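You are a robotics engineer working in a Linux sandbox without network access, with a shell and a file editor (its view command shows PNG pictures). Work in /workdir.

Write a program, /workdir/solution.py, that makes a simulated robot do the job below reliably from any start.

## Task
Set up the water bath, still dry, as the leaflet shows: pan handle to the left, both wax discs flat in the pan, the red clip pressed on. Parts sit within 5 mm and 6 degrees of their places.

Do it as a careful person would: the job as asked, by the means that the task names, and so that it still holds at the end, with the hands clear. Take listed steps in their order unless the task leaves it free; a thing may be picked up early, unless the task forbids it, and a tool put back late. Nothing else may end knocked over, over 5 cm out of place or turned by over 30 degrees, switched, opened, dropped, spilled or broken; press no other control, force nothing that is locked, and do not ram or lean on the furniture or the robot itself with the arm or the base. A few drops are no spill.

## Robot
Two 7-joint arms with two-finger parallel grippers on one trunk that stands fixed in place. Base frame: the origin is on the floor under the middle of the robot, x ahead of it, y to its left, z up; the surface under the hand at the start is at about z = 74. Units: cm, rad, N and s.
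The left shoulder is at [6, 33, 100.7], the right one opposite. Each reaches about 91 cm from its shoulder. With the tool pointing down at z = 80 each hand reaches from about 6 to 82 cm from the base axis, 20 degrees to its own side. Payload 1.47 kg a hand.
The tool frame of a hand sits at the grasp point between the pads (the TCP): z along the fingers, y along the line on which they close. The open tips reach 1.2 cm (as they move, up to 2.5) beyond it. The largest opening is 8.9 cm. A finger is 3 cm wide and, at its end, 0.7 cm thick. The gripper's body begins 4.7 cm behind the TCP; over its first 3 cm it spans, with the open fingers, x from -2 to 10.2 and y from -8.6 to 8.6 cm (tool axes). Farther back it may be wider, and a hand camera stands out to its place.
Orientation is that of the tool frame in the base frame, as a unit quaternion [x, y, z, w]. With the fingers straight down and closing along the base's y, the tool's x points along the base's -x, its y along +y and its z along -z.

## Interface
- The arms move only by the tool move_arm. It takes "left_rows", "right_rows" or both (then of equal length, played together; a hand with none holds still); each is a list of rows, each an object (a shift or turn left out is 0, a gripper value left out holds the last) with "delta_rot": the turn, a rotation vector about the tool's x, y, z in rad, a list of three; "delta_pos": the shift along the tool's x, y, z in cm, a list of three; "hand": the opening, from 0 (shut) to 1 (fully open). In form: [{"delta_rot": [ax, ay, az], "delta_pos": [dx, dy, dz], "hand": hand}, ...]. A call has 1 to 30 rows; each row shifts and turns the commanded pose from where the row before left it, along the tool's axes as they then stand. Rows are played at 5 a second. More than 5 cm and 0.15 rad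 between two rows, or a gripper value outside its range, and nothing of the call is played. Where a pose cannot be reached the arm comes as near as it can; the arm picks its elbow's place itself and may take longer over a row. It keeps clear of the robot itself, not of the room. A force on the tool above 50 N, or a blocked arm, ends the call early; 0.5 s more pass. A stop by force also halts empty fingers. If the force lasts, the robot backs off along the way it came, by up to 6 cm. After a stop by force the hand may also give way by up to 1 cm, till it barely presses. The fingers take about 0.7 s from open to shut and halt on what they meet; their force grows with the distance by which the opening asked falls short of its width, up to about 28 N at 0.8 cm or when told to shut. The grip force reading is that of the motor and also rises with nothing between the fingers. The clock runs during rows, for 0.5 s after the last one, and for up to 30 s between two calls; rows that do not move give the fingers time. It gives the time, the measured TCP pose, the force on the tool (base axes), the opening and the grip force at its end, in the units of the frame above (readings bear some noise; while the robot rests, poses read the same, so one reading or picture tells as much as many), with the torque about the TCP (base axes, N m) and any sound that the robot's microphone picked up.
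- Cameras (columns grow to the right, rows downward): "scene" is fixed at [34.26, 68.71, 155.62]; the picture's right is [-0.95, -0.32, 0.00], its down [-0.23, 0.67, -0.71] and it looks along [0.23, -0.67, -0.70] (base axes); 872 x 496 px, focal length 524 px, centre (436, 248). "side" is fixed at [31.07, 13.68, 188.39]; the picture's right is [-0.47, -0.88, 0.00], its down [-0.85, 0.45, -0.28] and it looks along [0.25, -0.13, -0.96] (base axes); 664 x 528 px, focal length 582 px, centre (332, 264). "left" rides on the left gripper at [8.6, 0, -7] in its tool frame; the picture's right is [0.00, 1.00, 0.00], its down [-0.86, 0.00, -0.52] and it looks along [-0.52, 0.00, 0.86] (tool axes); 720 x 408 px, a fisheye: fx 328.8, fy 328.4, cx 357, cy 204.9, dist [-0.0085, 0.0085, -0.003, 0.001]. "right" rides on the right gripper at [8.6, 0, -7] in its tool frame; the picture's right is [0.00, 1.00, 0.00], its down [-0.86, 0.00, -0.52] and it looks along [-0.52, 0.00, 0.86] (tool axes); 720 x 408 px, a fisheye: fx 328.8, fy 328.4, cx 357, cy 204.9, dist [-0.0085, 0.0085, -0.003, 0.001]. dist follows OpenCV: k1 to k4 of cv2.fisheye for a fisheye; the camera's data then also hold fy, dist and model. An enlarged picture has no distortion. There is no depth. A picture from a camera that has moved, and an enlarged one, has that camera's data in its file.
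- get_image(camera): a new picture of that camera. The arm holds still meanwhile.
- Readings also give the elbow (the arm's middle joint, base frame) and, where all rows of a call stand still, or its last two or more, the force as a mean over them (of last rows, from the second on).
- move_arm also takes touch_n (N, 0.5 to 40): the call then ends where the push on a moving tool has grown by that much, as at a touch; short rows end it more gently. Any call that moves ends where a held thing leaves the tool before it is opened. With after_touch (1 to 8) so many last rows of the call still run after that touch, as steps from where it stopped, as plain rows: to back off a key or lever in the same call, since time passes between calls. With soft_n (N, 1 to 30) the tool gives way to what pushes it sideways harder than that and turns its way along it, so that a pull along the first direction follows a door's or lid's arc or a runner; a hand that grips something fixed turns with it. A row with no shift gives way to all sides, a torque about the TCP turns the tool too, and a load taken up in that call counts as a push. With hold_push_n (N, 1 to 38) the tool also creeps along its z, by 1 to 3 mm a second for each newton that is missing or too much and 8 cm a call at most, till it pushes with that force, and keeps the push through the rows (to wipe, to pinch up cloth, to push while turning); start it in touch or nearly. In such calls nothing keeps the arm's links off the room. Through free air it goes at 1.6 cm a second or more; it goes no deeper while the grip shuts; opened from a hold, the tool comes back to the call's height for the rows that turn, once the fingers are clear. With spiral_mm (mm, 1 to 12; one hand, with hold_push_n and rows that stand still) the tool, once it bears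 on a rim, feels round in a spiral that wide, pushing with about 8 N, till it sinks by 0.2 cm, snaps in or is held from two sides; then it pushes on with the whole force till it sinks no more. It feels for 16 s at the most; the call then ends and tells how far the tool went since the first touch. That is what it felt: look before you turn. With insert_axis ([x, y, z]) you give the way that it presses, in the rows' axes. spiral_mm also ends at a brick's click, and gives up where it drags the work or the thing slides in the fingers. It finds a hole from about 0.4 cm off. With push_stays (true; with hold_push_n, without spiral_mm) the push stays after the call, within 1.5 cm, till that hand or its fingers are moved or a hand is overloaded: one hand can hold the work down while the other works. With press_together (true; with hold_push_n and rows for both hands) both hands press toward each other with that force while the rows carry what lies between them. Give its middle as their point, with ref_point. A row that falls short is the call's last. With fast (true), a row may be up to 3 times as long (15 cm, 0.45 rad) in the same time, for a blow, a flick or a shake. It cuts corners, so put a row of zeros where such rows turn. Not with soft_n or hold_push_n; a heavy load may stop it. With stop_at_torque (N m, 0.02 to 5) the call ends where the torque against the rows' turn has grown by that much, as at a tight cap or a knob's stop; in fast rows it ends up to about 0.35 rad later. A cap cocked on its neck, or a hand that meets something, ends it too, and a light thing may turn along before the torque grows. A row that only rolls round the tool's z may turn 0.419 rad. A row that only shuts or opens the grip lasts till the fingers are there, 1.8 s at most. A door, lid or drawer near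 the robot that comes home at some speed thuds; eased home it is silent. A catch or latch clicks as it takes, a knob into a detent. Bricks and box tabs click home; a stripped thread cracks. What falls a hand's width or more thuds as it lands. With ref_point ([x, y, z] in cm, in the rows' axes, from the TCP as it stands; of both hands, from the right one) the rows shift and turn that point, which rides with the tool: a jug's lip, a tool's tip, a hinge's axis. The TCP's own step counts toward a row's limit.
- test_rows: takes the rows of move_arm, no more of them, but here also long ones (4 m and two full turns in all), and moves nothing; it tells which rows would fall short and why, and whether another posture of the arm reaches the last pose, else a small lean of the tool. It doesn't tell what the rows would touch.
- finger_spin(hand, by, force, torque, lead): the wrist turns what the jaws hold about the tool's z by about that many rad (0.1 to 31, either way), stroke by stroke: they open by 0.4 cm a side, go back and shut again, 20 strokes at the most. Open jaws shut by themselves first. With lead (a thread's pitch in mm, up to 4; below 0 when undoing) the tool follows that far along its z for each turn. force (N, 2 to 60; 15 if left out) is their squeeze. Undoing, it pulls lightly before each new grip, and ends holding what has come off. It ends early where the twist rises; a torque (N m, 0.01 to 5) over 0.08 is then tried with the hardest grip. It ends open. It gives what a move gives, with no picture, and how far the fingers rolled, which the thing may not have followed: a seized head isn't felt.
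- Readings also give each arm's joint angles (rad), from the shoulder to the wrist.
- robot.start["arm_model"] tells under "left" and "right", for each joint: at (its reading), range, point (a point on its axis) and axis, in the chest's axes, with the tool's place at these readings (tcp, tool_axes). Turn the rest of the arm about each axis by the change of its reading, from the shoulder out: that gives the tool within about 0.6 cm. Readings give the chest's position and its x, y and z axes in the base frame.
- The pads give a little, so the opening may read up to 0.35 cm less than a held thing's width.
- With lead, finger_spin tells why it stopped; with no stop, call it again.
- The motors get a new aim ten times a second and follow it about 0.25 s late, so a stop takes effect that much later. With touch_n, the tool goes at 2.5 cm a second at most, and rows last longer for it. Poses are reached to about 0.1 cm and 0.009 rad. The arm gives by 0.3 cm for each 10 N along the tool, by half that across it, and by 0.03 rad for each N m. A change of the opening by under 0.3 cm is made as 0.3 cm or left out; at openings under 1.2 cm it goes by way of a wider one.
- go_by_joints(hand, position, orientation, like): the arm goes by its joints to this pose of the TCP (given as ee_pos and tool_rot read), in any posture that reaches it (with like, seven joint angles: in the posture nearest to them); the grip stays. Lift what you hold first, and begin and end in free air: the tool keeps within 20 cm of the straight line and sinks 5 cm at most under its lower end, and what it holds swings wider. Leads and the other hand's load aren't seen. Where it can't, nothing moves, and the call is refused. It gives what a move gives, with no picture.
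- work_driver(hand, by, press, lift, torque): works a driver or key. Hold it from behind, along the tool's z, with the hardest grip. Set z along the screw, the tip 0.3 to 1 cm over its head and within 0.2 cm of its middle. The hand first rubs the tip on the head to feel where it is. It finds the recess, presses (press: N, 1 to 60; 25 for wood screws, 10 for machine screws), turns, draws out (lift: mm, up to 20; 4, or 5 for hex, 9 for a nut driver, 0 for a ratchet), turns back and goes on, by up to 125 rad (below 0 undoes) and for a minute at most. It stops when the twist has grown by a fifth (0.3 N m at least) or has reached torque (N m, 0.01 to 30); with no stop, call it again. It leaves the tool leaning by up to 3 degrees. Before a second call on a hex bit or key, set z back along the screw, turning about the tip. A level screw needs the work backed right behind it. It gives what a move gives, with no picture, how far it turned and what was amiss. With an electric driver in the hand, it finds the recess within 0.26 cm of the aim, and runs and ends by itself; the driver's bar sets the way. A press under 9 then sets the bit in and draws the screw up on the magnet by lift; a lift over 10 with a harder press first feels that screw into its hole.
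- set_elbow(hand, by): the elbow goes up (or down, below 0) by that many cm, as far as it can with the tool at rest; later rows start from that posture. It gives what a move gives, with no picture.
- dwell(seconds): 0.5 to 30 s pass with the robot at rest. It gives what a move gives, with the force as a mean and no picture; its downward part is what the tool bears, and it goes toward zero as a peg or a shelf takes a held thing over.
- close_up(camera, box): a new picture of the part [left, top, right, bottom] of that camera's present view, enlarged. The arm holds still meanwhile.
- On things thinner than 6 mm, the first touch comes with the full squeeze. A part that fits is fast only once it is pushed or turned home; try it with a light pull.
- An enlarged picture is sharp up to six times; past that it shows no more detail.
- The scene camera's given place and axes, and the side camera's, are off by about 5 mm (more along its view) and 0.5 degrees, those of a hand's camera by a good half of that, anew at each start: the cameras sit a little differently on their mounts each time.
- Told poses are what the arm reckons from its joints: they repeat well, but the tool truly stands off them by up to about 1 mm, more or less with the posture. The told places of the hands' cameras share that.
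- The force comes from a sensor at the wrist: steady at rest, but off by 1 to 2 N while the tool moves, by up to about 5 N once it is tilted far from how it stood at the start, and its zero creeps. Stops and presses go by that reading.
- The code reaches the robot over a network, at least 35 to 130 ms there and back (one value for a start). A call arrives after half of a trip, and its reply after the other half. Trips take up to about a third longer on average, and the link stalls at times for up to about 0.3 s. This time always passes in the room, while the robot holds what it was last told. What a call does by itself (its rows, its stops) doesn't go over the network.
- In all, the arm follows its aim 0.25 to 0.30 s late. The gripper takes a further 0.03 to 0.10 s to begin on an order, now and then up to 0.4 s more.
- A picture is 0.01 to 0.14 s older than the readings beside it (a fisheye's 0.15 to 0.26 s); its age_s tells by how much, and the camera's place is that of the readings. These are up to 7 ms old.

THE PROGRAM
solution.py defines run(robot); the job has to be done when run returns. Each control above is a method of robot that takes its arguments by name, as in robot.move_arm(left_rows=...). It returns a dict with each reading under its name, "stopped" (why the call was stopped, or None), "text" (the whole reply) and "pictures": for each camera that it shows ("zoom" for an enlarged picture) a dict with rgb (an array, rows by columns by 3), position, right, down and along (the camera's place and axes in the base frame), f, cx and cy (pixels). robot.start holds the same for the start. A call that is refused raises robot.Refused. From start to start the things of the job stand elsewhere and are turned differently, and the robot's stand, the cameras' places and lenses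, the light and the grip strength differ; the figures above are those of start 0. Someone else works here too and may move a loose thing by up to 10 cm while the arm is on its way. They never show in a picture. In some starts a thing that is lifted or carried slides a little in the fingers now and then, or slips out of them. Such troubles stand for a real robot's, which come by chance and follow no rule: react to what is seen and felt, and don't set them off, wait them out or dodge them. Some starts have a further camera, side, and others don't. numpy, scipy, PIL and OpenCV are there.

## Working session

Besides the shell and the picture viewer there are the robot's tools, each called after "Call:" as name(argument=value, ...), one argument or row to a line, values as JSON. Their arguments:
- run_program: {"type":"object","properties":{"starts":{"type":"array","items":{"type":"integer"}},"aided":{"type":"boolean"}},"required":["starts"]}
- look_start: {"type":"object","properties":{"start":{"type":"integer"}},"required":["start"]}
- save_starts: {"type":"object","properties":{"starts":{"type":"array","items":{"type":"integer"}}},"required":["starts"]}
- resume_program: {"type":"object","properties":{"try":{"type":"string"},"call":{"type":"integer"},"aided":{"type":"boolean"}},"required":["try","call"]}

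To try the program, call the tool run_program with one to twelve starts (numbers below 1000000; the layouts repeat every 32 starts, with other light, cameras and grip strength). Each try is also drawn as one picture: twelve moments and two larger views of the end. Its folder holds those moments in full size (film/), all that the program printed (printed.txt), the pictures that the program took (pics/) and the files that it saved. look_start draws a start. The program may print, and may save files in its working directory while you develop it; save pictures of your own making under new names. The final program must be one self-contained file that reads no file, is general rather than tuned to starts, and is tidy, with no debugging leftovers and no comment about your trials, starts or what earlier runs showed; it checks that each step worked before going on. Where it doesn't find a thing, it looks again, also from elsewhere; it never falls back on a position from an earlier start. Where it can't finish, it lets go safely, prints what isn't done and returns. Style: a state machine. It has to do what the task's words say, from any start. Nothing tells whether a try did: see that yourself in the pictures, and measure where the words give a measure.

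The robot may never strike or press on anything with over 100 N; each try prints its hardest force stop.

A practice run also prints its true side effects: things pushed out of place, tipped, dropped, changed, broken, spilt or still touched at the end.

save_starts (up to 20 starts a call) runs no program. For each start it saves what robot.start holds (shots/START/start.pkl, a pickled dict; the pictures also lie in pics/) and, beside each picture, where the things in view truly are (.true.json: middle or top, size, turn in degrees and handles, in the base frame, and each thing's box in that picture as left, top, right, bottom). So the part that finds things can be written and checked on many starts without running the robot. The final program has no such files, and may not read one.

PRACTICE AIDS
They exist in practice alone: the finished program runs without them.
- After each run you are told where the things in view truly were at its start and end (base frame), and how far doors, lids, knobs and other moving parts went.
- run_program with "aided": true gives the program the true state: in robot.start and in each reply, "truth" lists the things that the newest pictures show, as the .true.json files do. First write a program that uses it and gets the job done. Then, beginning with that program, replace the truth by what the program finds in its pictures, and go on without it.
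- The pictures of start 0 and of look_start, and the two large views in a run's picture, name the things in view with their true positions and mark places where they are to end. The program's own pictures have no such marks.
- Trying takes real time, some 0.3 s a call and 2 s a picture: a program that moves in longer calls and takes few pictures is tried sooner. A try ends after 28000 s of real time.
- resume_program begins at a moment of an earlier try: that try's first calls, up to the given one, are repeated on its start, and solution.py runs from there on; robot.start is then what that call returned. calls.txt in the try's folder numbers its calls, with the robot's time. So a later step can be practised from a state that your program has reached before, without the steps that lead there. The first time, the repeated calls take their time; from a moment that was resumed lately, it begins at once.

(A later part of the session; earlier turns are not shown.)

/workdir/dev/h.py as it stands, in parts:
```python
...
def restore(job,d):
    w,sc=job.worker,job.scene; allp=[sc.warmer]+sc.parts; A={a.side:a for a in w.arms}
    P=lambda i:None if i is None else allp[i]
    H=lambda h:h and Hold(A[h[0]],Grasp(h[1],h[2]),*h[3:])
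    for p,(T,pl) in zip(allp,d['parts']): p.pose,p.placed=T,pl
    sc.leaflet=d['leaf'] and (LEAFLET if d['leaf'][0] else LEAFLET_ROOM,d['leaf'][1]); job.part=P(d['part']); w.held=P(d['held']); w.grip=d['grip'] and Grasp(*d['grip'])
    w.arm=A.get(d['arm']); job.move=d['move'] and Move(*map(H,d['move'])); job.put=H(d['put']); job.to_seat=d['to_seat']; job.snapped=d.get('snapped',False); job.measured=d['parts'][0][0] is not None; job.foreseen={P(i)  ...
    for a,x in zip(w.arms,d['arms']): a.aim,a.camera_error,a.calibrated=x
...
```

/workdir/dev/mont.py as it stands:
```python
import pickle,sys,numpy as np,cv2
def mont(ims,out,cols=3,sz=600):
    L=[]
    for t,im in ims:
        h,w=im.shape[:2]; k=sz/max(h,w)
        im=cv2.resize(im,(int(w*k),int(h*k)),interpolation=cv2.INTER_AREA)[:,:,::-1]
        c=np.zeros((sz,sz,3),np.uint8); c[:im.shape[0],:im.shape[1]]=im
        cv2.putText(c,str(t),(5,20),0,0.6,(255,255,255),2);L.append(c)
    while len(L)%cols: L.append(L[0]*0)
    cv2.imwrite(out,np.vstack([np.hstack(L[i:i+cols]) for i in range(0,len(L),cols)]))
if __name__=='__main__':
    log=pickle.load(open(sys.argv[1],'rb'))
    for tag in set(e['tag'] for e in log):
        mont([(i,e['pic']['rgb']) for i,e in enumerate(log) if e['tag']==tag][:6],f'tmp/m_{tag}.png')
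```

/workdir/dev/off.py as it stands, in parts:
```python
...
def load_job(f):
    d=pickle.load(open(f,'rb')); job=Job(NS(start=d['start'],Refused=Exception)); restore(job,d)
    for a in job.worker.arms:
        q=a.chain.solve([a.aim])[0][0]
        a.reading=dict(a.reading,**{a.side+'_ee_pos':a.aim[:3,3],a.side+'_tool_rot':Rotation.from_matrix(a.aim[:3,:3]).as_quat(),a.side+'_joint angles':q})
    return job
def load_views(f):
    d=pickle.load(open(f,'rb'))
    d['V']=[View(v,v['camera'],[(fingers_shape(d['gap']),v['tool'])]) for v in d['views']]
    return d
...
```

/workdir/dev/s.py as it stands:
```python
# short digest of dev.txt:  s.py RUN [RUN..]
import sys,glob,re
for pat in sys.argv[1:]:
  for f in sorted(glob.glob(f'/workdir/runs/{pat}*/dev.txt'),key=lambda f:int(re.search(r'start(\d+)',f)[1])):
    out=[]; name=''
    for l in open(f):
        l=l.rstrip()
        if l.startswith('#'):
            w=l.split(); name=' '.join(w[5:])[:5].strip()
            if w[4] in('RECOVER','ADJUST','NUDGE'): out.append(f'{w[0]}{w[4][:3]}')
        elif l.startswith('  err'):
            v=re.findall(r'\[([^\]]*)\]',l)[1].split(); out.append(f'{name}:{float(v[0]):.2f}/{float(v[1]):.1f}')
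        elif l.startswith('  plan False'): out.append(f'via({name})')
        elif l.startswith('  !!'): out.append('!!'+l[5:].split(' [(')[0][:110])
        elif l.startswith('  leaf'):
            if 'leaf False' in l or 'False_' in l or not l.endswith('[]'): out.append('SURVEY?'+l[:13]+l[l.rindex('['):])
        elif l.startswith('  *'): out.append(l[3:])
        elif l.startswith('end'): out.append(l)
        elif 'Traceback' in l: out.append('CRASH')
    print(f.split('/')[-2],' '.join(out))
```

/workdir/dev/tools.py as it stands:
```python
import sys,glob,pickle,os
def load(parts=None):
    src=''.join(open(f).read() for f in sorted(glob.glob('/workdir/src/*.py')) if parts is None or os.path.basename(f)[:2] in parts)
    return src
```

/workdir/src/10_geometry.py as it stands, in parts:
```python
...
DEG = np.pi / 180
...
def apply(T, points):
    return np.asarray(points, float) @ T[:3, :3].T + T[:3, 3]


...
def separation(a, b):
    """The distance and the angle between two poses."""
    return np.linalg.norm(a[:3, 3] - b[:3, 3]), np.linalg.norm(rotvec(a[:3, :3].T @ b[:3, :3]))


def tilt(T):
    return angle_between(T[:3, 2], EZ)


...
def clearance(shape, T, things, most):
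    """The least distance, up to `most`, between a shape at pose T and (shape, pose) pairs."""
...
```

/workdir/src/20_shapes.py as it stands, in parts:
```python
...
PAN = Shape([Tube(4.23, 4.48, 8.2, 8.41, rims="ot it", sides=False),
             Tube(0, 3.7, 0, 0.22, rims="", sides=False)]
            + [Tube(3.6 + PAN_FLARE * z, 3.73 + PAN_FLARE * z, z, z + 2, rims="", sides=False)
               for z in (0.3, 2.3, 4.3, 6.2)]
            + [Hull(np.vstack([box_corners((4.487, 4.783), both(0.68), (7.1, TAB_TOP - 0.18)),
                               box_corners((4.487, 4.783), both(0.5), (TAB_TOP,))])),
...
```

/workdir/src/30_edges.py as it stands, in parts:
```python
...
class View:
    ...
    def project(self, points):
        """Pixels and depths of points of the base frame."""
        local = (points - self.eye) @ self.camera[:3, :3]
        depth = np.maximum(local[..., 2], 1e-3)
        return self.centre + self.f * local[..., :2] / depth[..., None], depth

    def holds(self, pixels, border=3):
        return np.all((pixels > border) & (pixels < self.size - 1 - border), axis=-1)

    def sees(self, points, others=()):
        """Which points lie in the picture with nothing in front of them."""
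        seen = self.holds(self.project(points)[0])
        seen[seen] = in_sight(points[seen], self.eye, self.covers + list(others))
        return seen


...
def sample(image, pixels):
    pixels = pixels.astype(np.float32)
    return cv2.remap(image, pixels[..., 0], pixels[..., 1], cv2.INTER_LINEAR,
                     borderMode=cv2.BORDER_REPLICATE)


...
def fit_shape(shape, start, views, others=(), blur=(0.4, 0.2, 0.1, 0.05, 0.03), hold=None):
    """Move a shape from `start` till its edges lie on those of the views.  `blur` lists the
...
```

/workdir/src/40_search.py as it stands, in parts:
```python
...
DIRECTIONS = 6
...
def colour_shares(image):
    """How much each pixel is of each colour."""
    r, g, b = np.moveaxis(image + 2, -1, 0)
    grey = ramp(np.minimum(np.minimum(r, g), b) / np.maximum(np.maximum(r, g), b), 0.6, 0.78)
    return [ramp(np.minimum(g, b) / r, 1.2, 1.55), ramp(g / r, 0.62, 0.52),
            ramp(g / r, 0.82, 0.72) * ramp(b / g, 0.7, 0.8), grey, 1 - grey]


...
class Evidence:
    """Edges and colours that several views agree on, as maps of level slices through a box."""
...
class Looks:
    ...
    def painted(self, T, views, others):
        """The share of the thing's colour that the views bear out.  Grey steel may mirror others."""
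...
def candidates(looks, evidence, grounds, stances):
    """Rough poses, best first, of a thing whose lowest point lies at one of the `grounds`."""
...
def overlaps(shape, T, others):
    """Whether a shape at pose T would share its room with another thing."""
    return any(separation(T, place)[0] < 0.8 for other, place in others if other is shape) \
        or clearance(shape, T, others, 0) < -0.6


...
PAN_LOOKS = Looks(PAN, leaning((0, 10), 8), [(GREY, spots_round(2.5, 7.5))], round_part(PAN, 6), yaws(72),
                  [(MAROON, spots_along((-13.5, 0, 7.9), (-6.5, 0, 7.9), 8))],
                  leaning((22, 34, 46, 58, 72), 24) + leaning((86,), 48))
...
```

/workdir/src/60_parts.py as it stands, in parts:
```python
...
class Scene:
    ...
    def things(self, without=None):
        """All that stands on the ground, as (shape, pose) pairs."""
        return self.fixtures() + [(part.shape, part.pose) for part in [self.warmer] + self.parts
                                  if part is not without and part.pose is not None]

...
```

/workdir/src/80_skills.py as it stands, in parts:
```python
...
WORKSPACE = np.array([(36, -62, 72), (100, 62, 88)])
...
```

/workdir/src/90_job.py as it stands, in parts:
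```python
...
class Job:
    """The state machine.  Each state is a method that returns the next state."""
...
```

```bash
cd /workdir; python3 dev/s.py 058; ls runs/058_start177 | head -100 | tr '\n' ' '; grep -n -B12 -A8 "held thing left" runs/058_start177/dev.txt | cut -c1-220 | head -80
```

```text
058_start166 via(upper) via(therm) pot:0.03/0.4 trive:0.01/0.5 colla:0.06/0.4 pan:0.11/0.1 lower:0.29/0.0 !!Lost('the fingers missed the upper wax disc') #300REC via(upper) upper:0.67/0.0 #395NUD upper:0.23/0.0 #408NUD upper:0.06/0.0 clip:0.06/3.6 therm:0.06/0.0  FINAL pot:0.05/0.4 tri:0.01/0.5 col:0.05/0.3 pan:0.27/0.8 low:0.08/0.0 upp:0.07/0.0 cli:0.00/0.0 the:0.05/0.0 end #610 t1172 w2096
058_start167 via(lower) pot:0.12/0.0 trive:0.15/0.4 colla:0.11/0.0 pan:0.11/0.2 lower:0.09/0.0 upper:0.28/0.0 #281NUD upper:0.08/0.0 via(clip) clip:0.11/3.0 therm:0.08/0.0  FINAL pot:0.10/0.0 tri:0.15/0.4 col:0.13/0.1 pan:0.10/0.3 low:0.11/0.0 upp:0.13/0.0 cli:0.00/0.0 the:0.08/0.0 end #492 t916 w1691
058_start168 via(lower) via(clip) via(therm) pot:0.07/0.4 !!Trouble('the left arm stopped in row 6 (left hand): the held thing left the tool; the commanded pose is now th #166REC trive:0.14/0.5 colla:0.18/0.4 pan:0.22/0.6 #317ADJ lower:0.17/0.0 upper:0.69/0.0 #412NUD upper:0.11/0.0 #425NUD #425NUD clip:0.06/0.1 therm:0.10/1.4  FINAL pot:0.08/0.4 tri:0.14/0.5 col:0.19/0.6 pan:0.24/0.3 low:0.22/0.0 upp:0.17/0.0 cli:0.00/0.0 the:0.03/1.3 end #590 t1128 w1980
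058_start169 via(lower) via(therm) pot:0.08/0.1 trive:0.04/0.4 colla:0.15/0.1 pan:0.10/0.0 lower:0.08/0.0 upper:0.11/0.0 clip:0.10/2.3 therm:0.06/0.0  FINAL pot:0.11/0.1 tri:0.01/0.4 col:0.18/0.2 pan:0.17/0.7 low:0.08/0.0 upp:0.09/0.0 cli:0.00/0.0 the:0.06/0.0 end #477 t865 w1657
058_start170 via(lower) pot:0.08/0.4 !!Trouble('the left arm stopped in row 6 (left hand): the held thing left the tool; the commanded pose is now th #113REC trive:0.14/0.1 colla:0.14/0.1 pan:0.14/0.1 lower:0.07/0.0 upper:0.09/0.0 clip:0.07/3.0 therm:0.02/0.7  FINAL pot:0.12/0.4 tri:0.11/0.1 col:0.17/0.1 pan:0.09/0.0 low:0.08/0.0 upp:0.13/0.0 cli:0.00/0.0 the:0.02/0.7 end #508 t941 w1707
058_start171 via(upper) via(clip) via(therm) pot:0.08/0.2 trive:0.08/0.1 colla:0.10/0.3 pan:0.08/0.1 lower:0.02/0.0 upper:0.50/0.0 #336NUD upper:0.03/0.0 clip:0.05/0.6 therm:0.07/0.0  FINAL pot:0.03/0.3 tri:0.09/0.1 col:0.06/0.5 pan:0.14/0.9 low:0.03/0.0 upp:0.02/0.0 cli:0.00/0.0 the:0.06/0.0 end #508 t956 w1749
058_start172 via(lower) pot:0.16/0.5 trive:0.06/0.0 colla:0.02/0.4 pan:0.06/0.7 lower:0.87/0.0 upper:0.07/0.0 #287NUD upper:0.96/0.0 #302NUD upper:0.03/0.0 clip:0.10/0.2 via(therm) therm:0.16/0.0  FINAL pot:0.30/0.5 tri:0.06/0.0 col:0.05/0.5 pan:0.14/1.8 low:0.03/0.0 upp:0.02/0.0 cli:0.00/0.0 the:0.08/0.0 end #508 t975 w1746
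058_start173 via(upper) via(therm) pot:0.05/0.2 trive:0.04/0.2 colla:0.17/0.1 pan:0.03/0.0 lower:0.87/0.0 upper:0.57/0.0 #307NUD upper:0.97/0.0 #322NUD upper:0.10/0.0 clip:0.02/0.9 therm:0.15/0.0  FINAL pot:0.06/0.2 tri:0.04/0.2 col:0.18/0.3 pan:0.10/1.6 low:0.04/0.0 upp:0.13/0.0 cli:0.00/0.0 the:0.05/0.0 end #521 t939 w1702
058_start174 via(lower) via(clip) pot:0.05/0.3 trive:0.10/0.2 colla:0.10/0.7 pan:0.06/0.3 lower:0.14/0.0 upper:0.18/0.0 clip:0.11/3.5 therm:0.10/1.5  FINAL pot:0.02/0.3 tri:0.10/0.2 col:0.11/0.7 pan:0.14/0.4 low:0.14/0.0 upp:0.16/0.0 cli:0.00/0.0 the:0.04/1.4 end #476 t887 w1679
058_start175 via(upper) via(therm) pot:0.10/0.1 trive:0.05/0.0 !!Lost('the collar is not where it was') #170REC colla:0.14/0.4 pan:0.08/0.0 lower:0.12/0.0 upper:0.20/0.0 clip:0.15/3.2 therm:0.07/0.0  FINAL pot:0.14/0.1 tri:0.04/0.2 col:0.13/0.5 pan:0.10/0.1 low:0.23/0.0 upp:0.24/0.0 cli:0.00/0.0 the:0.04/0.0 end #523 t1056 w1861
058_start176 via(upper) via(therm) pot:0.14/0.1 trive:0.09/0.5 colla:0.20/0.7 pan:0.11/0.2 lower:0.04/0.0 upper:0.83/0.0 #309NUD upper:0.16/0.0 #324NUD #324NUD clip:0.07/0.3 therm:0.07/0.0  FINAL pot:0.08/0.1 tri:0.09/0.5 col:0.19/0.5 pan:0.10/0.1 low:0.07/0.0 upp:0.24/0.0 cli:0.00/0.0 the:0.10/0.0 end #497 t962 w1718
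058_start177 SURVEY?  leaf True c['pan'] via(upper) !!Trouble('the left arm stopped in row 12 (left hand): the held thing left the tool; the commanded pose is now t #80REC SURVEY?  leaf True c['pan'] via(therm) pot:0.05/0.4 trive:0.04/0.0 colla:0.13/0.1 !!Lost('the pan is not in sight') #262REC SURVEY?  leaf True c['pan'] !!Lost('the pan is not in sight') #309REC SURVEY?  leaf True c['pan'] !!Lost('the pan is not in sight') #360REC pan:0.03/0.5 lower:0.81/0.0 upper:0.45/0.0 #518NUD upper:0.62/0.0 #533NUD upper:0.02/0.0 clip:0.14/1.0 therm:0.11/0.0  FINAL pot:0.03/0.4 tri:0.04/0.0 col:0.25/0.3 pan:0.10/0.1 low:0.05/0.0 upp:0.05/0.0 cli:0.00/0.0 the:0.08/0.0 end #725 t1492 w2480
calls.txt dev.txt film film.png joints.txt pics printed.txt s000_START.pkl s002_SURVEY.pkl s063_CHECK.pkl s063_CHOOSE.pkl s063_REVIEW.pkl s069_PICK.pkl s069_PLAN.pkl s079_SET_DOWN.pkl s080_RECOVER.pkl s082_SURVEY.pkl s122_CHECK.pkl s122_CHOOSE.pkl s122_REVIEW.pkl s128_PICK.pkl s128_PLAN.pkl s138_SET_DOWN.pkl s143_CHECK.pkl s143_CHOOSE.pkl s150_PICK.pkl s150_PLAN.pkl s160_CARRY.pkl s166_PLACE.pkl s173_CHECK.pkl s179_CHECK.pkl s179_CHOOSE.pkl s185_PICK.pkl s185_PLAN.pkl s195_CARRY.pkl s206_PLACE.pkl s214_CHECK.pkl s221_CHECK.pkl s221_CHOOSE.pkl s230_PICK.pkl s230_PLAN.pkl s241_CARRY.pkl s248_PLACE.pkl s255_CHECK.pkl s262_CHOOSE.pkl s262_RECOVER.pkl s263_SURVEY.pkl s301_REVIEW.pkl s309_CHOOSE.pkl s309_RECOVER.pkl s310_SURVEY.pkl s352_REVIEW.pkl s360_CHOOSE.pkl s360_RECOVER.pkl s361_SURVEY.pkl s401_REVIEW.pkl s409_CHECK.pkl s409_CHOOSE.pkl s417_PICK.pkl s417_PLAN.pkl s427_CARRY.pkl s434_PLACE.pkl s442_CHECK.pkl s449_CHECK.pkl s449_CHOOSE.pkl s456_PICK.pkl s456_PLAN.pkl s466_CARRY.pkl s472_PLACE.pkl s475_CHECK.pkl s481_CHECK.pkl s481_CHOOSE.pkl s487_PICK.pkl s487_PLAN.pkl s497_CARRY.pkl s508_PLACE.pkl s511_CHECK.pkl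 s518_CHOOSE.pkl s518_NUDGE.pkl s525_CHECK.pkl s533_CHOOSE.pkl s533_NUDGE.pkl s540_CHECK.pkl s547_CHECK.pkl s547_CHOOSE.pkl s561_PICK.pkl s561_PLAN.pkl s573_CARRY.pkl s580_ALIGN.pkl s588_PLACE.pkl s598_CHECK.pkl s605_PRESS.pkl s626_REVIEW.pkl s651_CHECK.pkl s651_CHOOSE.pkl s659_PICK.pkl s659_PLAN.pkl s669_CARRY.pkl s676_ALIGN.pkl s684_PLACE.pkl 3-  #63 inspect warmer 0.74 [0.77 0.71] 402 d [-0.03  0.04  0.02 -0.    0.    0.11] at [63.09  8.14 75.16] tilt 0.0 hd -89.9
4-  leaf True cal [(np.True_, array([-0.01, -0.08, -0.01,  0.32,  0.07,  0.04])), (np.True_, array([-0.  ,  0.13,  0.17,  0.2 ,  0.04, -0.08]))] ['pan']
5-#63 t169 w413 cpu102 REVIEW 
6-#63 t169 w413 cpu102 CHOOSE 
7-#63 t169 w415 cpu104 CHECK upper wax disc
8-  #69 inspect upper wax disc 0.71 [0.69 0.73] 255 d [-0.01  0.16  0.1  -0.   -0.   -0.  ] at [65.8  23.2  75.24] tilt 0.0 hd -90.2
9-#69 t180 w427 cpu105 PLAN upper wax disc
10-  plan False 0.0 l w5.18 g6.8 c0.0 sl0 at[65.8  23.2  77.84] cam-0 -> l w5.18 g5.9 c0.0 sl0 at[58.07 28.13 77.76] cam45
11-#69 t180 w438 cpu115 PICK upper wax disc
12-  #72 glance upper wax disc 0.82 [0.82] 127 d [-0.04 -0.02 -0.    0.   -0.    0.  ] at [65.77 23.18 75.24] tilt 0.0 hd -90.2
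13-  #79 measure_grip upper wax disc 0.78 [0.78] 115 d [0.01 0.01 0.07 0.12 0.02 0.  ] at [65.66 23.18 79.73] tilt 0.3 hd -90.3
14-#79 t202 w468 cpu116 SET_DOWN upper wax disc
15:   #80 move_arm stop: stopped in row 12 (left hand): the held thing left the tool; the commanded pose is now the measured one [] [ 0.3  0.  -0.3]
16:  !! Trouble('the left arm stopped in row 12 (left hand): the held thing left the tool; the commanded pose is now the measured one') [(array([ 0.35,  0.38, -0.27,  2.  ,  0.14,  0.78,  0.79]), array([58.06, 28.11, 82.
17-#80 t206 w473 cpu116 RECOVER upper wax disc
18-#82 t210 w478 cpu116 SURVEY upper wax disc
19-  leaf True cal [(np.True_, array([-0.01, -0.08, -0.01,  0.32,  0.08,  0.06])), (np.True_, array([-0.  ,  0.13,  0.17,  0.2 ,  0.04, -0.08]))] ['pan']
20-#122 t286 w645 cpu186 REVIEW upper wax disc
21-#122 t286 w645 cpu186 CHOOSE upper wax disc
22-#122 t286 w648 cpu189 CHECK thermometer
23-  #128 inspect thermometer 0.74 [0.81 0.68] 372 d [ 0.13  0.15 -0.    1.04 -1.59 -0.04] at [57.16 -5.21 77.1 ] tilt 89.7 hd 119.3
24-#128 t326 w693 cpu190 PLAN thermometer
```

View /workdir/runs/058_start177/film.png

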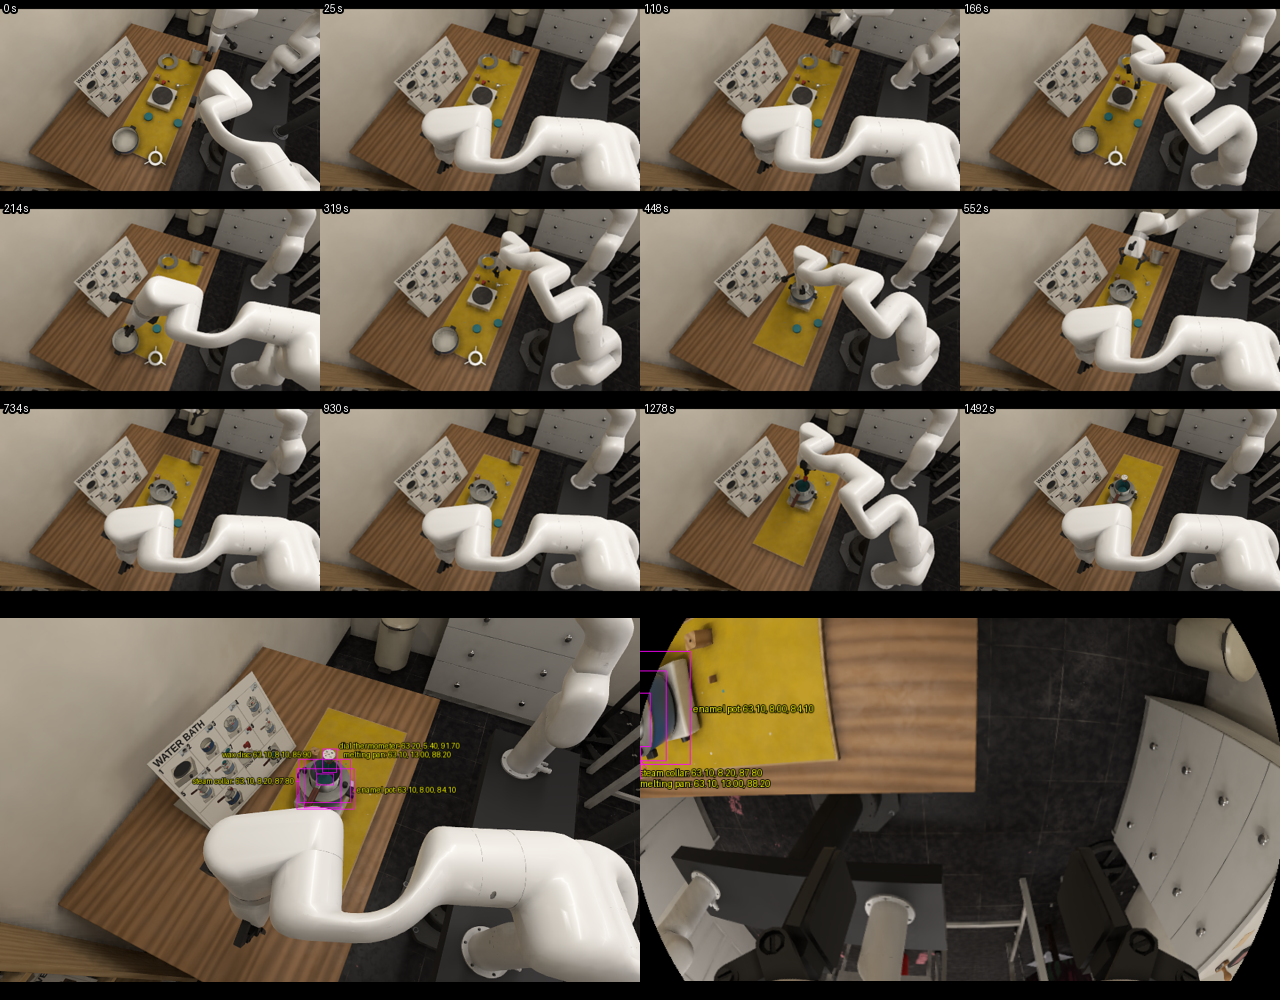

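```bash
cd /workdir; ls runs/058_start177/survey*; ls dev; cat dev/off.py; grep -n -A14 "CHECK pan" runs/058_start177/dev.txt | head -30 | cut -c1-200; ls runs/058_start177/pics | head -30 | tr '\n' ' '
```

```text
runs/058_start177/survey029.pkl
runs/058_start177/survey036.pkl
runs/058_start177/survey055.pkl
runs/058_start177/survey101.pkl
runs/058_start177/survey122.pkl
runs/058_start177/survey282.pkl
runs/058_start177/survey301.pkl
runs/058_start177/survey330.pkl
runs/058_start177/survey352.pkl
runs/058_start177/survey382.pkl
acc.py
b.py
ba.py
ba0.py
ba1.py
base.py
build.py
cal2.py
cal3.py
cal4.py
cal5.py
cal6.py
cal7.py
clipstat.py
ed.py
fin.py
h.py
lib.py
missst.py
models0.py
mont.py
off.py
ortho.py
ov.py
pads.py
rec.py
s.py
sim.py
simdrop.py
t1.py
t10.py
t11.py
t12.py
t13.py
t2.py
t3.py
t4.py
t5.py
t6.py
t7.py
t8.py
t9.py
tools.py
why.py
x1.py
x2.py
x3.py
x_block.py
x_contact.py
x_drop.py
x_survey.py
from lib import *
from types import SimpleNamespace as NS
_h=open('/workdir/dev/h.py').read()
exec(_h[_h.index('def snap'):_h.index('def staged')])
def load_job(f):
    d=pickle.load(open(f,'rb')); job=Job(NS(start=d['start'],Refused=Exception)); restore(job,d)
    for a in job.worker.arms:
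        q=a.chain.solve([a.aim])[0][0]
        a.reading=dict(a.reading,**{a.side+'_ee_pos':a.aim[:3,3],a.side+'_tool_rot':Rotation.from_matrix(a.aim[:3,:3]).as_quat(),a.side+'_joint angles':q})
    return job
def load_views(f):
    d=pickle.load(open(f,'rb'))
    d['V']=[View(v,v['camera'],[(fingers_shape(d['gap']),v['tool'])]) for v in d['views']]
    return d
def pic_views(run,names,job,gap=8.88):
    out=[]
    for n in names:
        j=json.load(open(f'{run}/pics/{n:03d}_zoom.json')); j['rgb']=cv2.imread(f'{run}/pics/{n:03d}_zoom.png')[:,:,::-1].copy()
        T=told(j); tool=T@inverse(CAMERA_MOUNT)
        arm=job.worker.arms[0 if j.get('side',None)=='left' or (j.get('side') is None and n in LEFTS) else 1]
        out.append(View(j,T@arm.camera_error,[(fingers_shape(gap),tool)]))
    return out
LEFTS=set()
104:#409 t919 w1687 cpu375 CHECK pan
105-  #417 inspect pan 0.75 [0.77 0.73] 1004 d [-0.12  0.01 -0.    0.05  0.19  0.39] at [ 53.48 -29.72  76.15] tilt 37.7 hd 55.3
106-#417 t940 w1710 cpu376 PLAN pan
107-  plan True 0.7 r w0.6 g2.2 c0.6 sl38 at[ 58.15 -34.55  82.49] cam91 -> r w0.6 g1.3 c0.1 sl4 at[59.5   6.11 91.24] cam-60
108-#417 t940 w1711 cpu377 PICK pan
109-  #420 glance pan 0.69 [0.69] 506 d [ 0.03  0.04  0.    0.   -0.   -0.1 ] at [ 53.5  -29.68  76.15] tilt 37.7 hd 55.2
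110-  #427 measure_grip pan 0.79 [0.79] 351 d [ 0.19 -0.12  0.07  0.29 -0.72 -2.13] at [ 54.42 -33.18  80.93] tilt 37.9 hd 53.1
111-#427 t959 w1736 cpu379 CARRY pan
112-  #431 measure_grip pan 0.79 [0.79] 351 d [-0.   -0.    0.01 -0.    0.   -0.05] at [63.16  8.3  89.35] tilt 0.4 hd -89.7
113-  #433 glance collar 0.81 [0.81] 155 d [-0.12 -0.08  0.   -0.   -0.    0.  ] at [63.06  8.26 86.32] tilt 0.0 hd 90.5
114-#434 t972 w1763 cpu380 PLACE pan
115-  #438 measure_grip pan 0.8 [0.8] 319 d [-0.01 -0.    0.01 -0.   -0.06  0.01] at [63.1   8.17 83.93] tilt 0.4 hd -89.7
116-   #439 move_arm stop: stopped in row 10 (right hand): touch [] [0.1 0.3 0.3]
117:#442 t990 w1799 cpu381 CHECK pan
118-  #449 inspect pan 0.77 [0.77 0.77] 987 d [-0.02  0.02  0.13 -0.18  0.17 -0.03] at [63.04  8.22 83.15] tilt 0.0 hd -90.2
119-  err [-0.02 -0.03  0.13] [0.03 0.48]
120-#449 t1002 w1813 cpu382 CHOOSE pan
121-#449 t1002 w1813 cpu382 CHECK lower wax disc
122-  #456 inspect lower wax disc 0.76 [0.71 0.81] 255 d [-0.05  0.08  0.15 -0.   -0.   -0.  ] at [47.7  19.82 75.31] tilt 0.0 hd -0.0
123-#456 t1020 w1831 cpu383 PLAN lower wax disc
124-  plan True 0.3 l w5.18 g6.8 c0.0 sl4 at[47.81 19.82 78.  ] cam-0 -> l w5.18 g5.9 c0.2 sl4 at[63.01  8.08 93.54] cam-120
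125-#456 t1020 w1832 cpu384 PICK lower wax disc
126-  #459 glance lower wax disc 0.83 [0.83] 128 d [-0.04  0.02 -0.   -0.   -0.    0.  ] at [47.65 19.84 75.31] tilt 0.0 hd -0.0
127-  #466 measure_grip lower wax disc 0.85 [0.85] 109 d [ 0.02 -0.01 -0.05 -0.28 -0.08  0.02] at [47.94 19.83 79.81] tilt 0.1 hd 0.2
128-#466 t1033 w1852 cpu384 CARRY lower wax disc
129-  #469 measure_grip lower wax disc 0.84 [0.84] 109 d [ 0.    0.   -0.01 -0.06 -0.16  0.  ] at [63.01  8.18 93.85] tilt 0.4 hd -119.8
130-  #471 glance pan 0.62 [0.62] 291 d [ 0.1   0.07 -0.   -0.    0.    0.  ] at [63.15  8.29 83.15] tilt 0.0 hd -90.2
131-#472 t1044 w1872 cpu385 PLACE lower wax disc
000_left.json 000_left.png 000_right.json 000_right.png 000_scene.json 000_scene.png 000_side.json 000_side.png 007_zoom.json 007_zoom.png 011_zoom.json 011_zoom.png 014_zoom.json 014_zoom.png 018_zoom.json 018_zoom.png 024_zoom.json 024_zoom.png 028_zoom.json 028_zoom.png 032_zoom.json 032_zoom.png 035_zoom.json 035_zoom.png 040_zoom.json 040_zoom.png 044_zoom.json 044_zoom.png 048_zoom.json 048_zoom.png 
```

```bash
cd /workdir; cat dev/lib.py | head -40; cat dev/why.py; cat > dev/pan177.py <<'E'
import sys; sys.path.insert(0,'/workdir/dev')
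from off import *
R='runs/058_start177/'
true=load_job(R+'s417_PLAN.pkl').scene.pan.pose
print(true.round(2))
ims=[]
for n in ('029','055','301'):
    d=load_views(R+f'survey{n}.pkl'); V=d['V']
    job=Job(NS(start=d['start'],Refused=Exception)); restore(job,d['scene']); sc=job.scene
    others=sc.things()
    f=fit_shape(PAN,true,V,others,(0.35,0.25,0.15,0.1))
    print(n,len(V),'score',f.score,np.round(f.scores,2),f.count,'paint',PAN_LOOKS.painted(f.pose,V,others),separation(f.pose,true),'overlap',overlaps(PAN,f.pose,others))
    ev=Evidence(V,*WORKSPACE)
    for st in (PAN_LOOKS.stances,PAN_LOOKS.odd_stances):
        for k,T in enumerate(candidates(PAN_LOOKS,ev,(sc.board_level,sc.table_level),st)):
            if k<8: 
                ok=clearance(PAN,T,others,0)>-1.5
                g=fit_shape(PAN,T,V,others,(0.35,0.25,0.15,0.1)) if ok and separation(T,true)[0]<12 else None
                print('  ',k,T[:3,3].round(1),round(tilt(T)/DEG),np.round(np.array(separation(T,true))/[1,DEG],1),ok,g and (round(g.score,2),round(PAN_LOOKS.painted(g.pose,V,others),2),np.round(np.array(separation(g.pose,true))/[1,DEG],1)))
    if n=='055':
        for v in V:
            px=v.project(apply(true,PAN.centre))[0]
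            if v.holds(px):
                im=np.ascontiguousarray(v.rgb[:,:,::-1]); ims.append(cv2.resize(im,(600,600)))
cv2.imwrite('tmp/p177.png',np.hstack(ims))
E
python3 dev/pan177.py
```

```text
import sys; sys.path.insert(0,'/workdir/dev')
from tools import *
from mont import mont
import time,json
exec(load())
np.set_printoptions(precision=3,suppress=True,linewidth=170)
def told(p): return pose(p['position'],Rotation.from_matrix(np.array([p['right'],p['down'],p['along']]).T).as_matrix())
def mkview(e,err=None):
    T=told(e['pic']); return View(e['pic'],T@(np.eye(4) if err is None else err[e['cam']]),[(fingers_shape(e['state'][e['cam']+'_finger_gap']),T@inverse(CAMERA_MOUNT))])
def overlay(v,items,others=(),crop=True,out=600,pad=30):
    px=[]
    for sh,T in items:
        i=visible_edges(sh,T,v,others); px.append(project_edges(sh.edges[i],T,v)[1])
    px=np.vstack(px)
    lo,hi=(px.min(0)-pad,px.max(0)+pad) if crop and len(px) else (np.zeros(2),v.size)
    k=out/max(hi-lo); M=np.array([[k,0,-k*lo[0]],[0,k,-k*lo[1]]])
    im=cv2.warpAffine(v.rgb,M,(out,out),flags=cv2.INTER_CUBIC); im=np.clip(im*1.3,0,255).astype(np.uint8)
    for u in (px-lo)*k: cv2.circle(im,(int(u[0]*16),int(u[1]*16)),16,(0,255,0),-1,cv2.LINE_AA,4)
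    return im
def vec(T): return np.r_[T[:3,3],rotvec(T[:3,:3])/DEG]
def calib(e):
    v=mkview(e); sh,T=v.covers.pop(); 
    f=fit_shape(sh,T,[v],blur=(.3,.2,.1,.05,.03,.02,.015),hold=np.diag([10,10,10,4e4,4e4,4e4]))
    return inverse(v.camera)@T@inverse(f.pose)@v.camera,f
def survey(k,run='008'):
    log=pickle.load(open(f'/workdir/runs/{run}_start{k}/log.pkl','rb'))
    err={e['cam']:calib(e)[0] for e in log if e['tag']=='fingers'}
    truth={(t['name'],tuple(t['centre'])):t for e in log for t in e['truth'] or []}
    tr={}
    for (n,c),t in truth.items():
        if not any(np.linalg.norm(np.subtract(c,u['centre']))<1 for u in tr.get(n,[])): tr.setdefault(n,[]).append(t)
    return [mkview(e,err) for e in log if e['tag']=='survey'],[mkview(e,err) for e in log if e['tag']=='leaflet'],tr
# why.py state.pkl : which source holds exist
import sys; sys.path.insert(0,'/workdir/dev')
from off import *
for f in sys.argv[1:]:
    job=load_job(f); sc=job.scene; p=job.part; pl=job.planner(p); W=inverse(sc.warmer.pose)
    print(f,p.name,'at',apply(W@p.pose,p.shape.centre).round(1),'up',p.pose[2,:3].round(2),'sunk',round(clearance(p.shape,p.pose,pl.now,0),2))
    for s in pl.sources:
        c=s.least_costs(range(len(s.grasps))); idx=np.flatnonzero(np.isfinite(c))
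        g=np.array([clearance(hand_shape(s.grasps[i].width),p.pose@s.grasps[i].tool,s.ground,1)>=0.1 for i in idx],bool)
        r=np.array([clearance(hand_shape(s.grasps[i].width),p.pose@s.grasps[i].tool,s.things,1) for i in idx])
        ok=[i for i in idx if s.hold(i)]
        print('  ',s.arm.side,'reach',len(idx),'ground',sum(g),'shut',int(np.sum((r>=.15)&g)),'best room',r[g].max().round(2) if any(g) else None,'holds',len(ok))
[[  0.49  -0.87   0.06  53.48]
 [  0.71   0.36  -0.61 -29.72]
 [  0.51   0.34   0.79  76.15]
 [  0.     0.     0.     1.  ]]
029 4 score 0.7290060616714129 [ nan 0.61 0.73 0.74] 1017 paint 0.3374752998352051 (np.float64(0.049725457694889834), np.float64(0.006589172931966149)) overlap False
   0 [ 54.  -32.8  74.5] 10 [ 3.5 28. ] True (np.float64(0.49), np.float64(0.41), array([ 2.4, 11.7]))
   1 [ 52.8 -35.8  74.5] 10 [ 6.3 45. ] True (np.float64(0.28), np.float64(0.2), array([ 6.8, 45.7]))
   2 [69.5 41.2 75.8] 10 [72.8 73.6] True None
   3 [ 79.5 -56.5  74.5] 10 [37.4 88.6] True None
   4 [62.8  8.2 74.5] 10 [39.1 72.3] False None
   5 [ 80.2 -53.5  75.8] 10 [35.8 75.4] True None
   6 [84.  -4.8 74.5] 10 [ 39.5 159. ] False None
   7 [72.2 42.5 74.5] 10 [74.6 50.9] True None
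   0 [62.2 11.2 79. ] 86 [ 42.  120.1] False None
   1 [62.2  5.2 79. ] 86 [ 36.2 113.8] False None
   2 [62.5  8.2 77.7] 86 [ 39.1 120.1] False None
   3 [ 54.  -30.   75.9] 34 [0.6 4.9] True (np.float64(0.73), np.float64(0.34), array([0.1, 0.4]))
   4 [72.2 43.2 77.7] 86 [ 75.4 131.9] True None
   5 [92.5  5.2 77.7] 86 [ 52.4 130.7] False None
   6 [ 85.8 -56.   77.7] 86 [ 41.6 162. ] True None
   7 [90.2 -5.8 77.7] 86 [ 43.9 157.2] False None
055 12 score 0.7319084211371011 [ nan 0.47 0.72 0.77  nan  nan 0.78 0.75 0.66  nan  nan 0.45] 2289 paint 0.342731773853302 (np.float64(0.06111044881232784), np.float64(0.006680713795840772)) overlap False
   0 [ 54.  -32.8  74.5] 10 [ 3.5 27.8] True (np.float64(0.48), np.float64(0.34), array([2. , 9.6]))
   1 [ 54.  -36.   74.5] 10 [ 6.5 47.7] True (np.float64(0.3), np.float64(0.14), array([ 6.7, 46.8]))
   2 [69.2 42.  74.5] 10 [73.5 86.3] True None
   3 [72.  40.8 74.5] 10 [72.9 71.3] True None
   4 [63.8  7.8 74.5] 10 [38.9 51.1] False None
   5 [87.2 -0.5 74.5] 10 [ 44.7 151.6] False None
   6 [94.  20.  74.5] 10 [64.2 47.7] False None
   7 [90.8  2.8 75.8] 10 [ 49.4 176. ] False None
   0 [ 54.  -30.   75.9] 34 [0.6 4.9] True (np.float64(0.73), np.float64(0.34), array([0.1, 0.4]))
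   1 [62.2 11.2 79. ] 86 [ 42.  120.1] False None
   2 [62.5  7.  77.7] 86 [ 37.8 120.1] False None
   3 [62.  4. 79.] 86 [ 34.9 115.9] False None
   4 [59.   9.2 79. ] 86 [ 39.5 148.4] False None
   5 [92.5  5.2 77.7] 86 [ 52.4 169.5] False None
   6 [67.   9.2 79. ] 86 [ 41.4 160. ] False None
   7 [90.2 -5.8 77.7] 86 [ 43.9 154.1] False None
301 12 score 0.7237903985898062 [0.72 0.73  nan 0.6   nan 0.84  nan  nan 0.59 0.75 0.75 0.63] 2317 paint 0.32096558809280396 (np.float64(0.13615752611682394), np.float64(0.009515852199994887)) overlap False
   0 [63.5  6.2 75.8] 10 [37.3 66.6] False None
   1 [63.8  9.2 74.5] 10 [40.3 51.3] False None
   2 [61.   8.  75.8] 10 [38.5 61.9] False None
   3 [ 54.  -32.8  74.5] 10 [ 3.5 27.8] True (np.float64(0.46), np.float64(0.36), array([1.9, 9.7]))
   4 [ 54.  -36.   74.5] 10 [ 6.5 47.7] True (np.float64(0.3), np.float64(0.11), array([ 6.6, 46.5]))
   5 [66.5  8.  74.5] 10 [39.9 57. ] False None
   6 [61.2 11.  74.5] 10 [ 41.5 109.2] False None
   7 [87.5 -0.5 74.5] 10 [ 44.9 161. ] False None
   0 [ 54.  -30.   75.9] 34 [0.6 4.9] True (np.float64(0.73), np.float64(0.32), array([0.1, 0.5]))
   1 [62.8  4.8 76.5] 22 [ 35.7 116.3] False None
   2 [60.5  6.8 75.2] 22 [37.2 60.7] False None
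   3 [66.2  8.2 75.2] 22 [40.1 67.3] False None
   4 [63.5 11.2 76.5] 22 [42.2 53.8] False None
   5 [66.8  5.2 77.2] 34 [ 37.4 173. ] False None
   6 [92.5  5.2 77.8] 86 [52.4 89.5] False None
   7 [61.8 13.8 77.2] 34 [ 44.3 131.6] False None
```

View /workdir/tmp/p177.png

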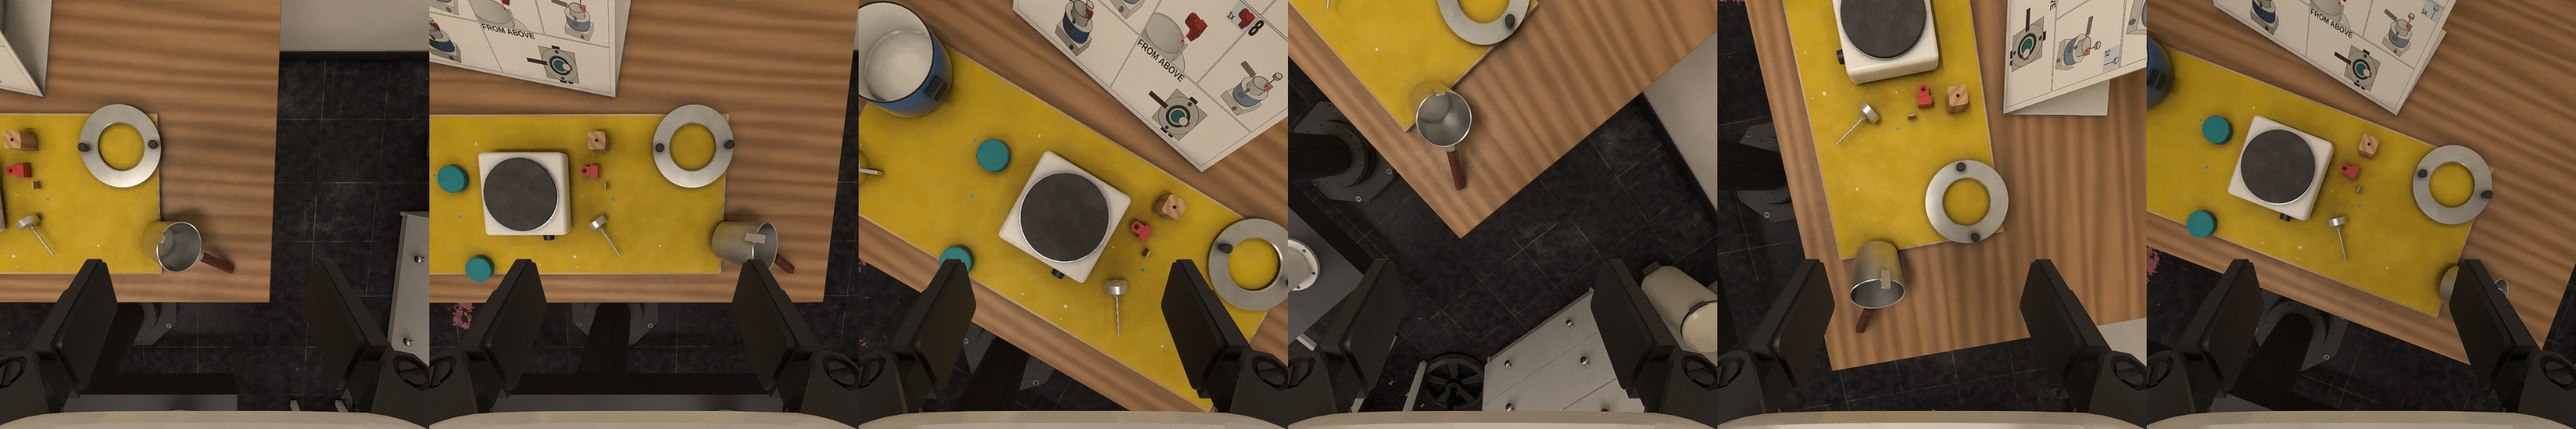

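```bash
cd /workdir; cat > dev/pancol.py <<'E'
import sys,glob; sys.path.insert(0,'/workdir/dev')
from off import *
# colours of each part's paint spots in close-ups saved as survey pickles or pics
R='runs/058_start177/'
true=load_job(R+'s417_PLAN.pkl').scene.pan.pose
d=load_views(R+'survey055.pkl'); V=d['V']
for colour,spots in PAN_LOOKS.paint+list(PAN_LOOKS.spun_paint):
    s=apply(true,spots)
    for v in V:
        c=sample(v.smooth,v.project(s)[0][None])[0,v.sees(s)]
        if len(c): print(colour,len(c),np.median(c,0),colour_shares(c)[colour-DIRECTIONS].mean().round(2),'g/r',np.median((c[:,1]+2)/(c[:,0]+2)).round(2),'b/g',np.median((c[:,2]+2)/(c[:,1]+2)).round(2))
E
python3 dev/pancol.py; cat runs/058_start177/pics/014_zoom.json; ls runs/057_start160/pics | head -30 | tr '\n' ' '; du -sh runs; df -h . | tail -1
```

```text
9 8 [85.115 78.697 66.163] 0.99 g/r 0.93 b/g 0.86
9 6 [88.47  82.83  73.183] 1.0 g/r 0.94 b/g 0.88
9 8 [92.017 86.455 74.215] 0.99 g/r 0.93 b/g 0.86
9 8 [81.023 75.513 67.074] 0.98 g/r 0.93 b/g 0.87
8 8 [63.917 34.953 25.565] 0.48 g/r 0.56 b/g 0.75
8 8 [76.083 39.384 27.622] 0.29 g/r 0.54 b/g 0.73
8 8 [72.808 37.127 27.317] 0.43 g/r 0.53 b/g 0.75
8 8 [75.169 38.257 26.554] 0.27 g/r 0.53 b/g 0.73
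{"position": [66.38, 40.0, 124.79], "right": [-0.0039, -1.0, 0.0018], "down": [-0.9869, 0.0042, 0.161], "along": [-0.1611, -0.0012, -0.9869], "f": 418.0, "cx": 352.5, "cy": 362.0, "age_s": 0.186}000_left.json 000_left.png 000_right.json 000_right.png 000_scene.json 000_scene.png 000_side.json 000_side.png 007_zoom.json 007_zoom.png 011_zoom.json 011_zoom.png 015_zoom.json 015_zoom.png 018_zoom.json 018_zoom.png 024_zoom.json 024_zoom.png 028_zoom.json 028_zoom.png 032_zoom.json 032_zoom.png 035_zoom.json 035_zoom.png 039_zoom.json 039_zoom.png 044_zoom.json 044_zoom.png 052_zoom.json 052_zoom.png 14G	runs
/dev/vda        252G   16G   67G  19% /
```

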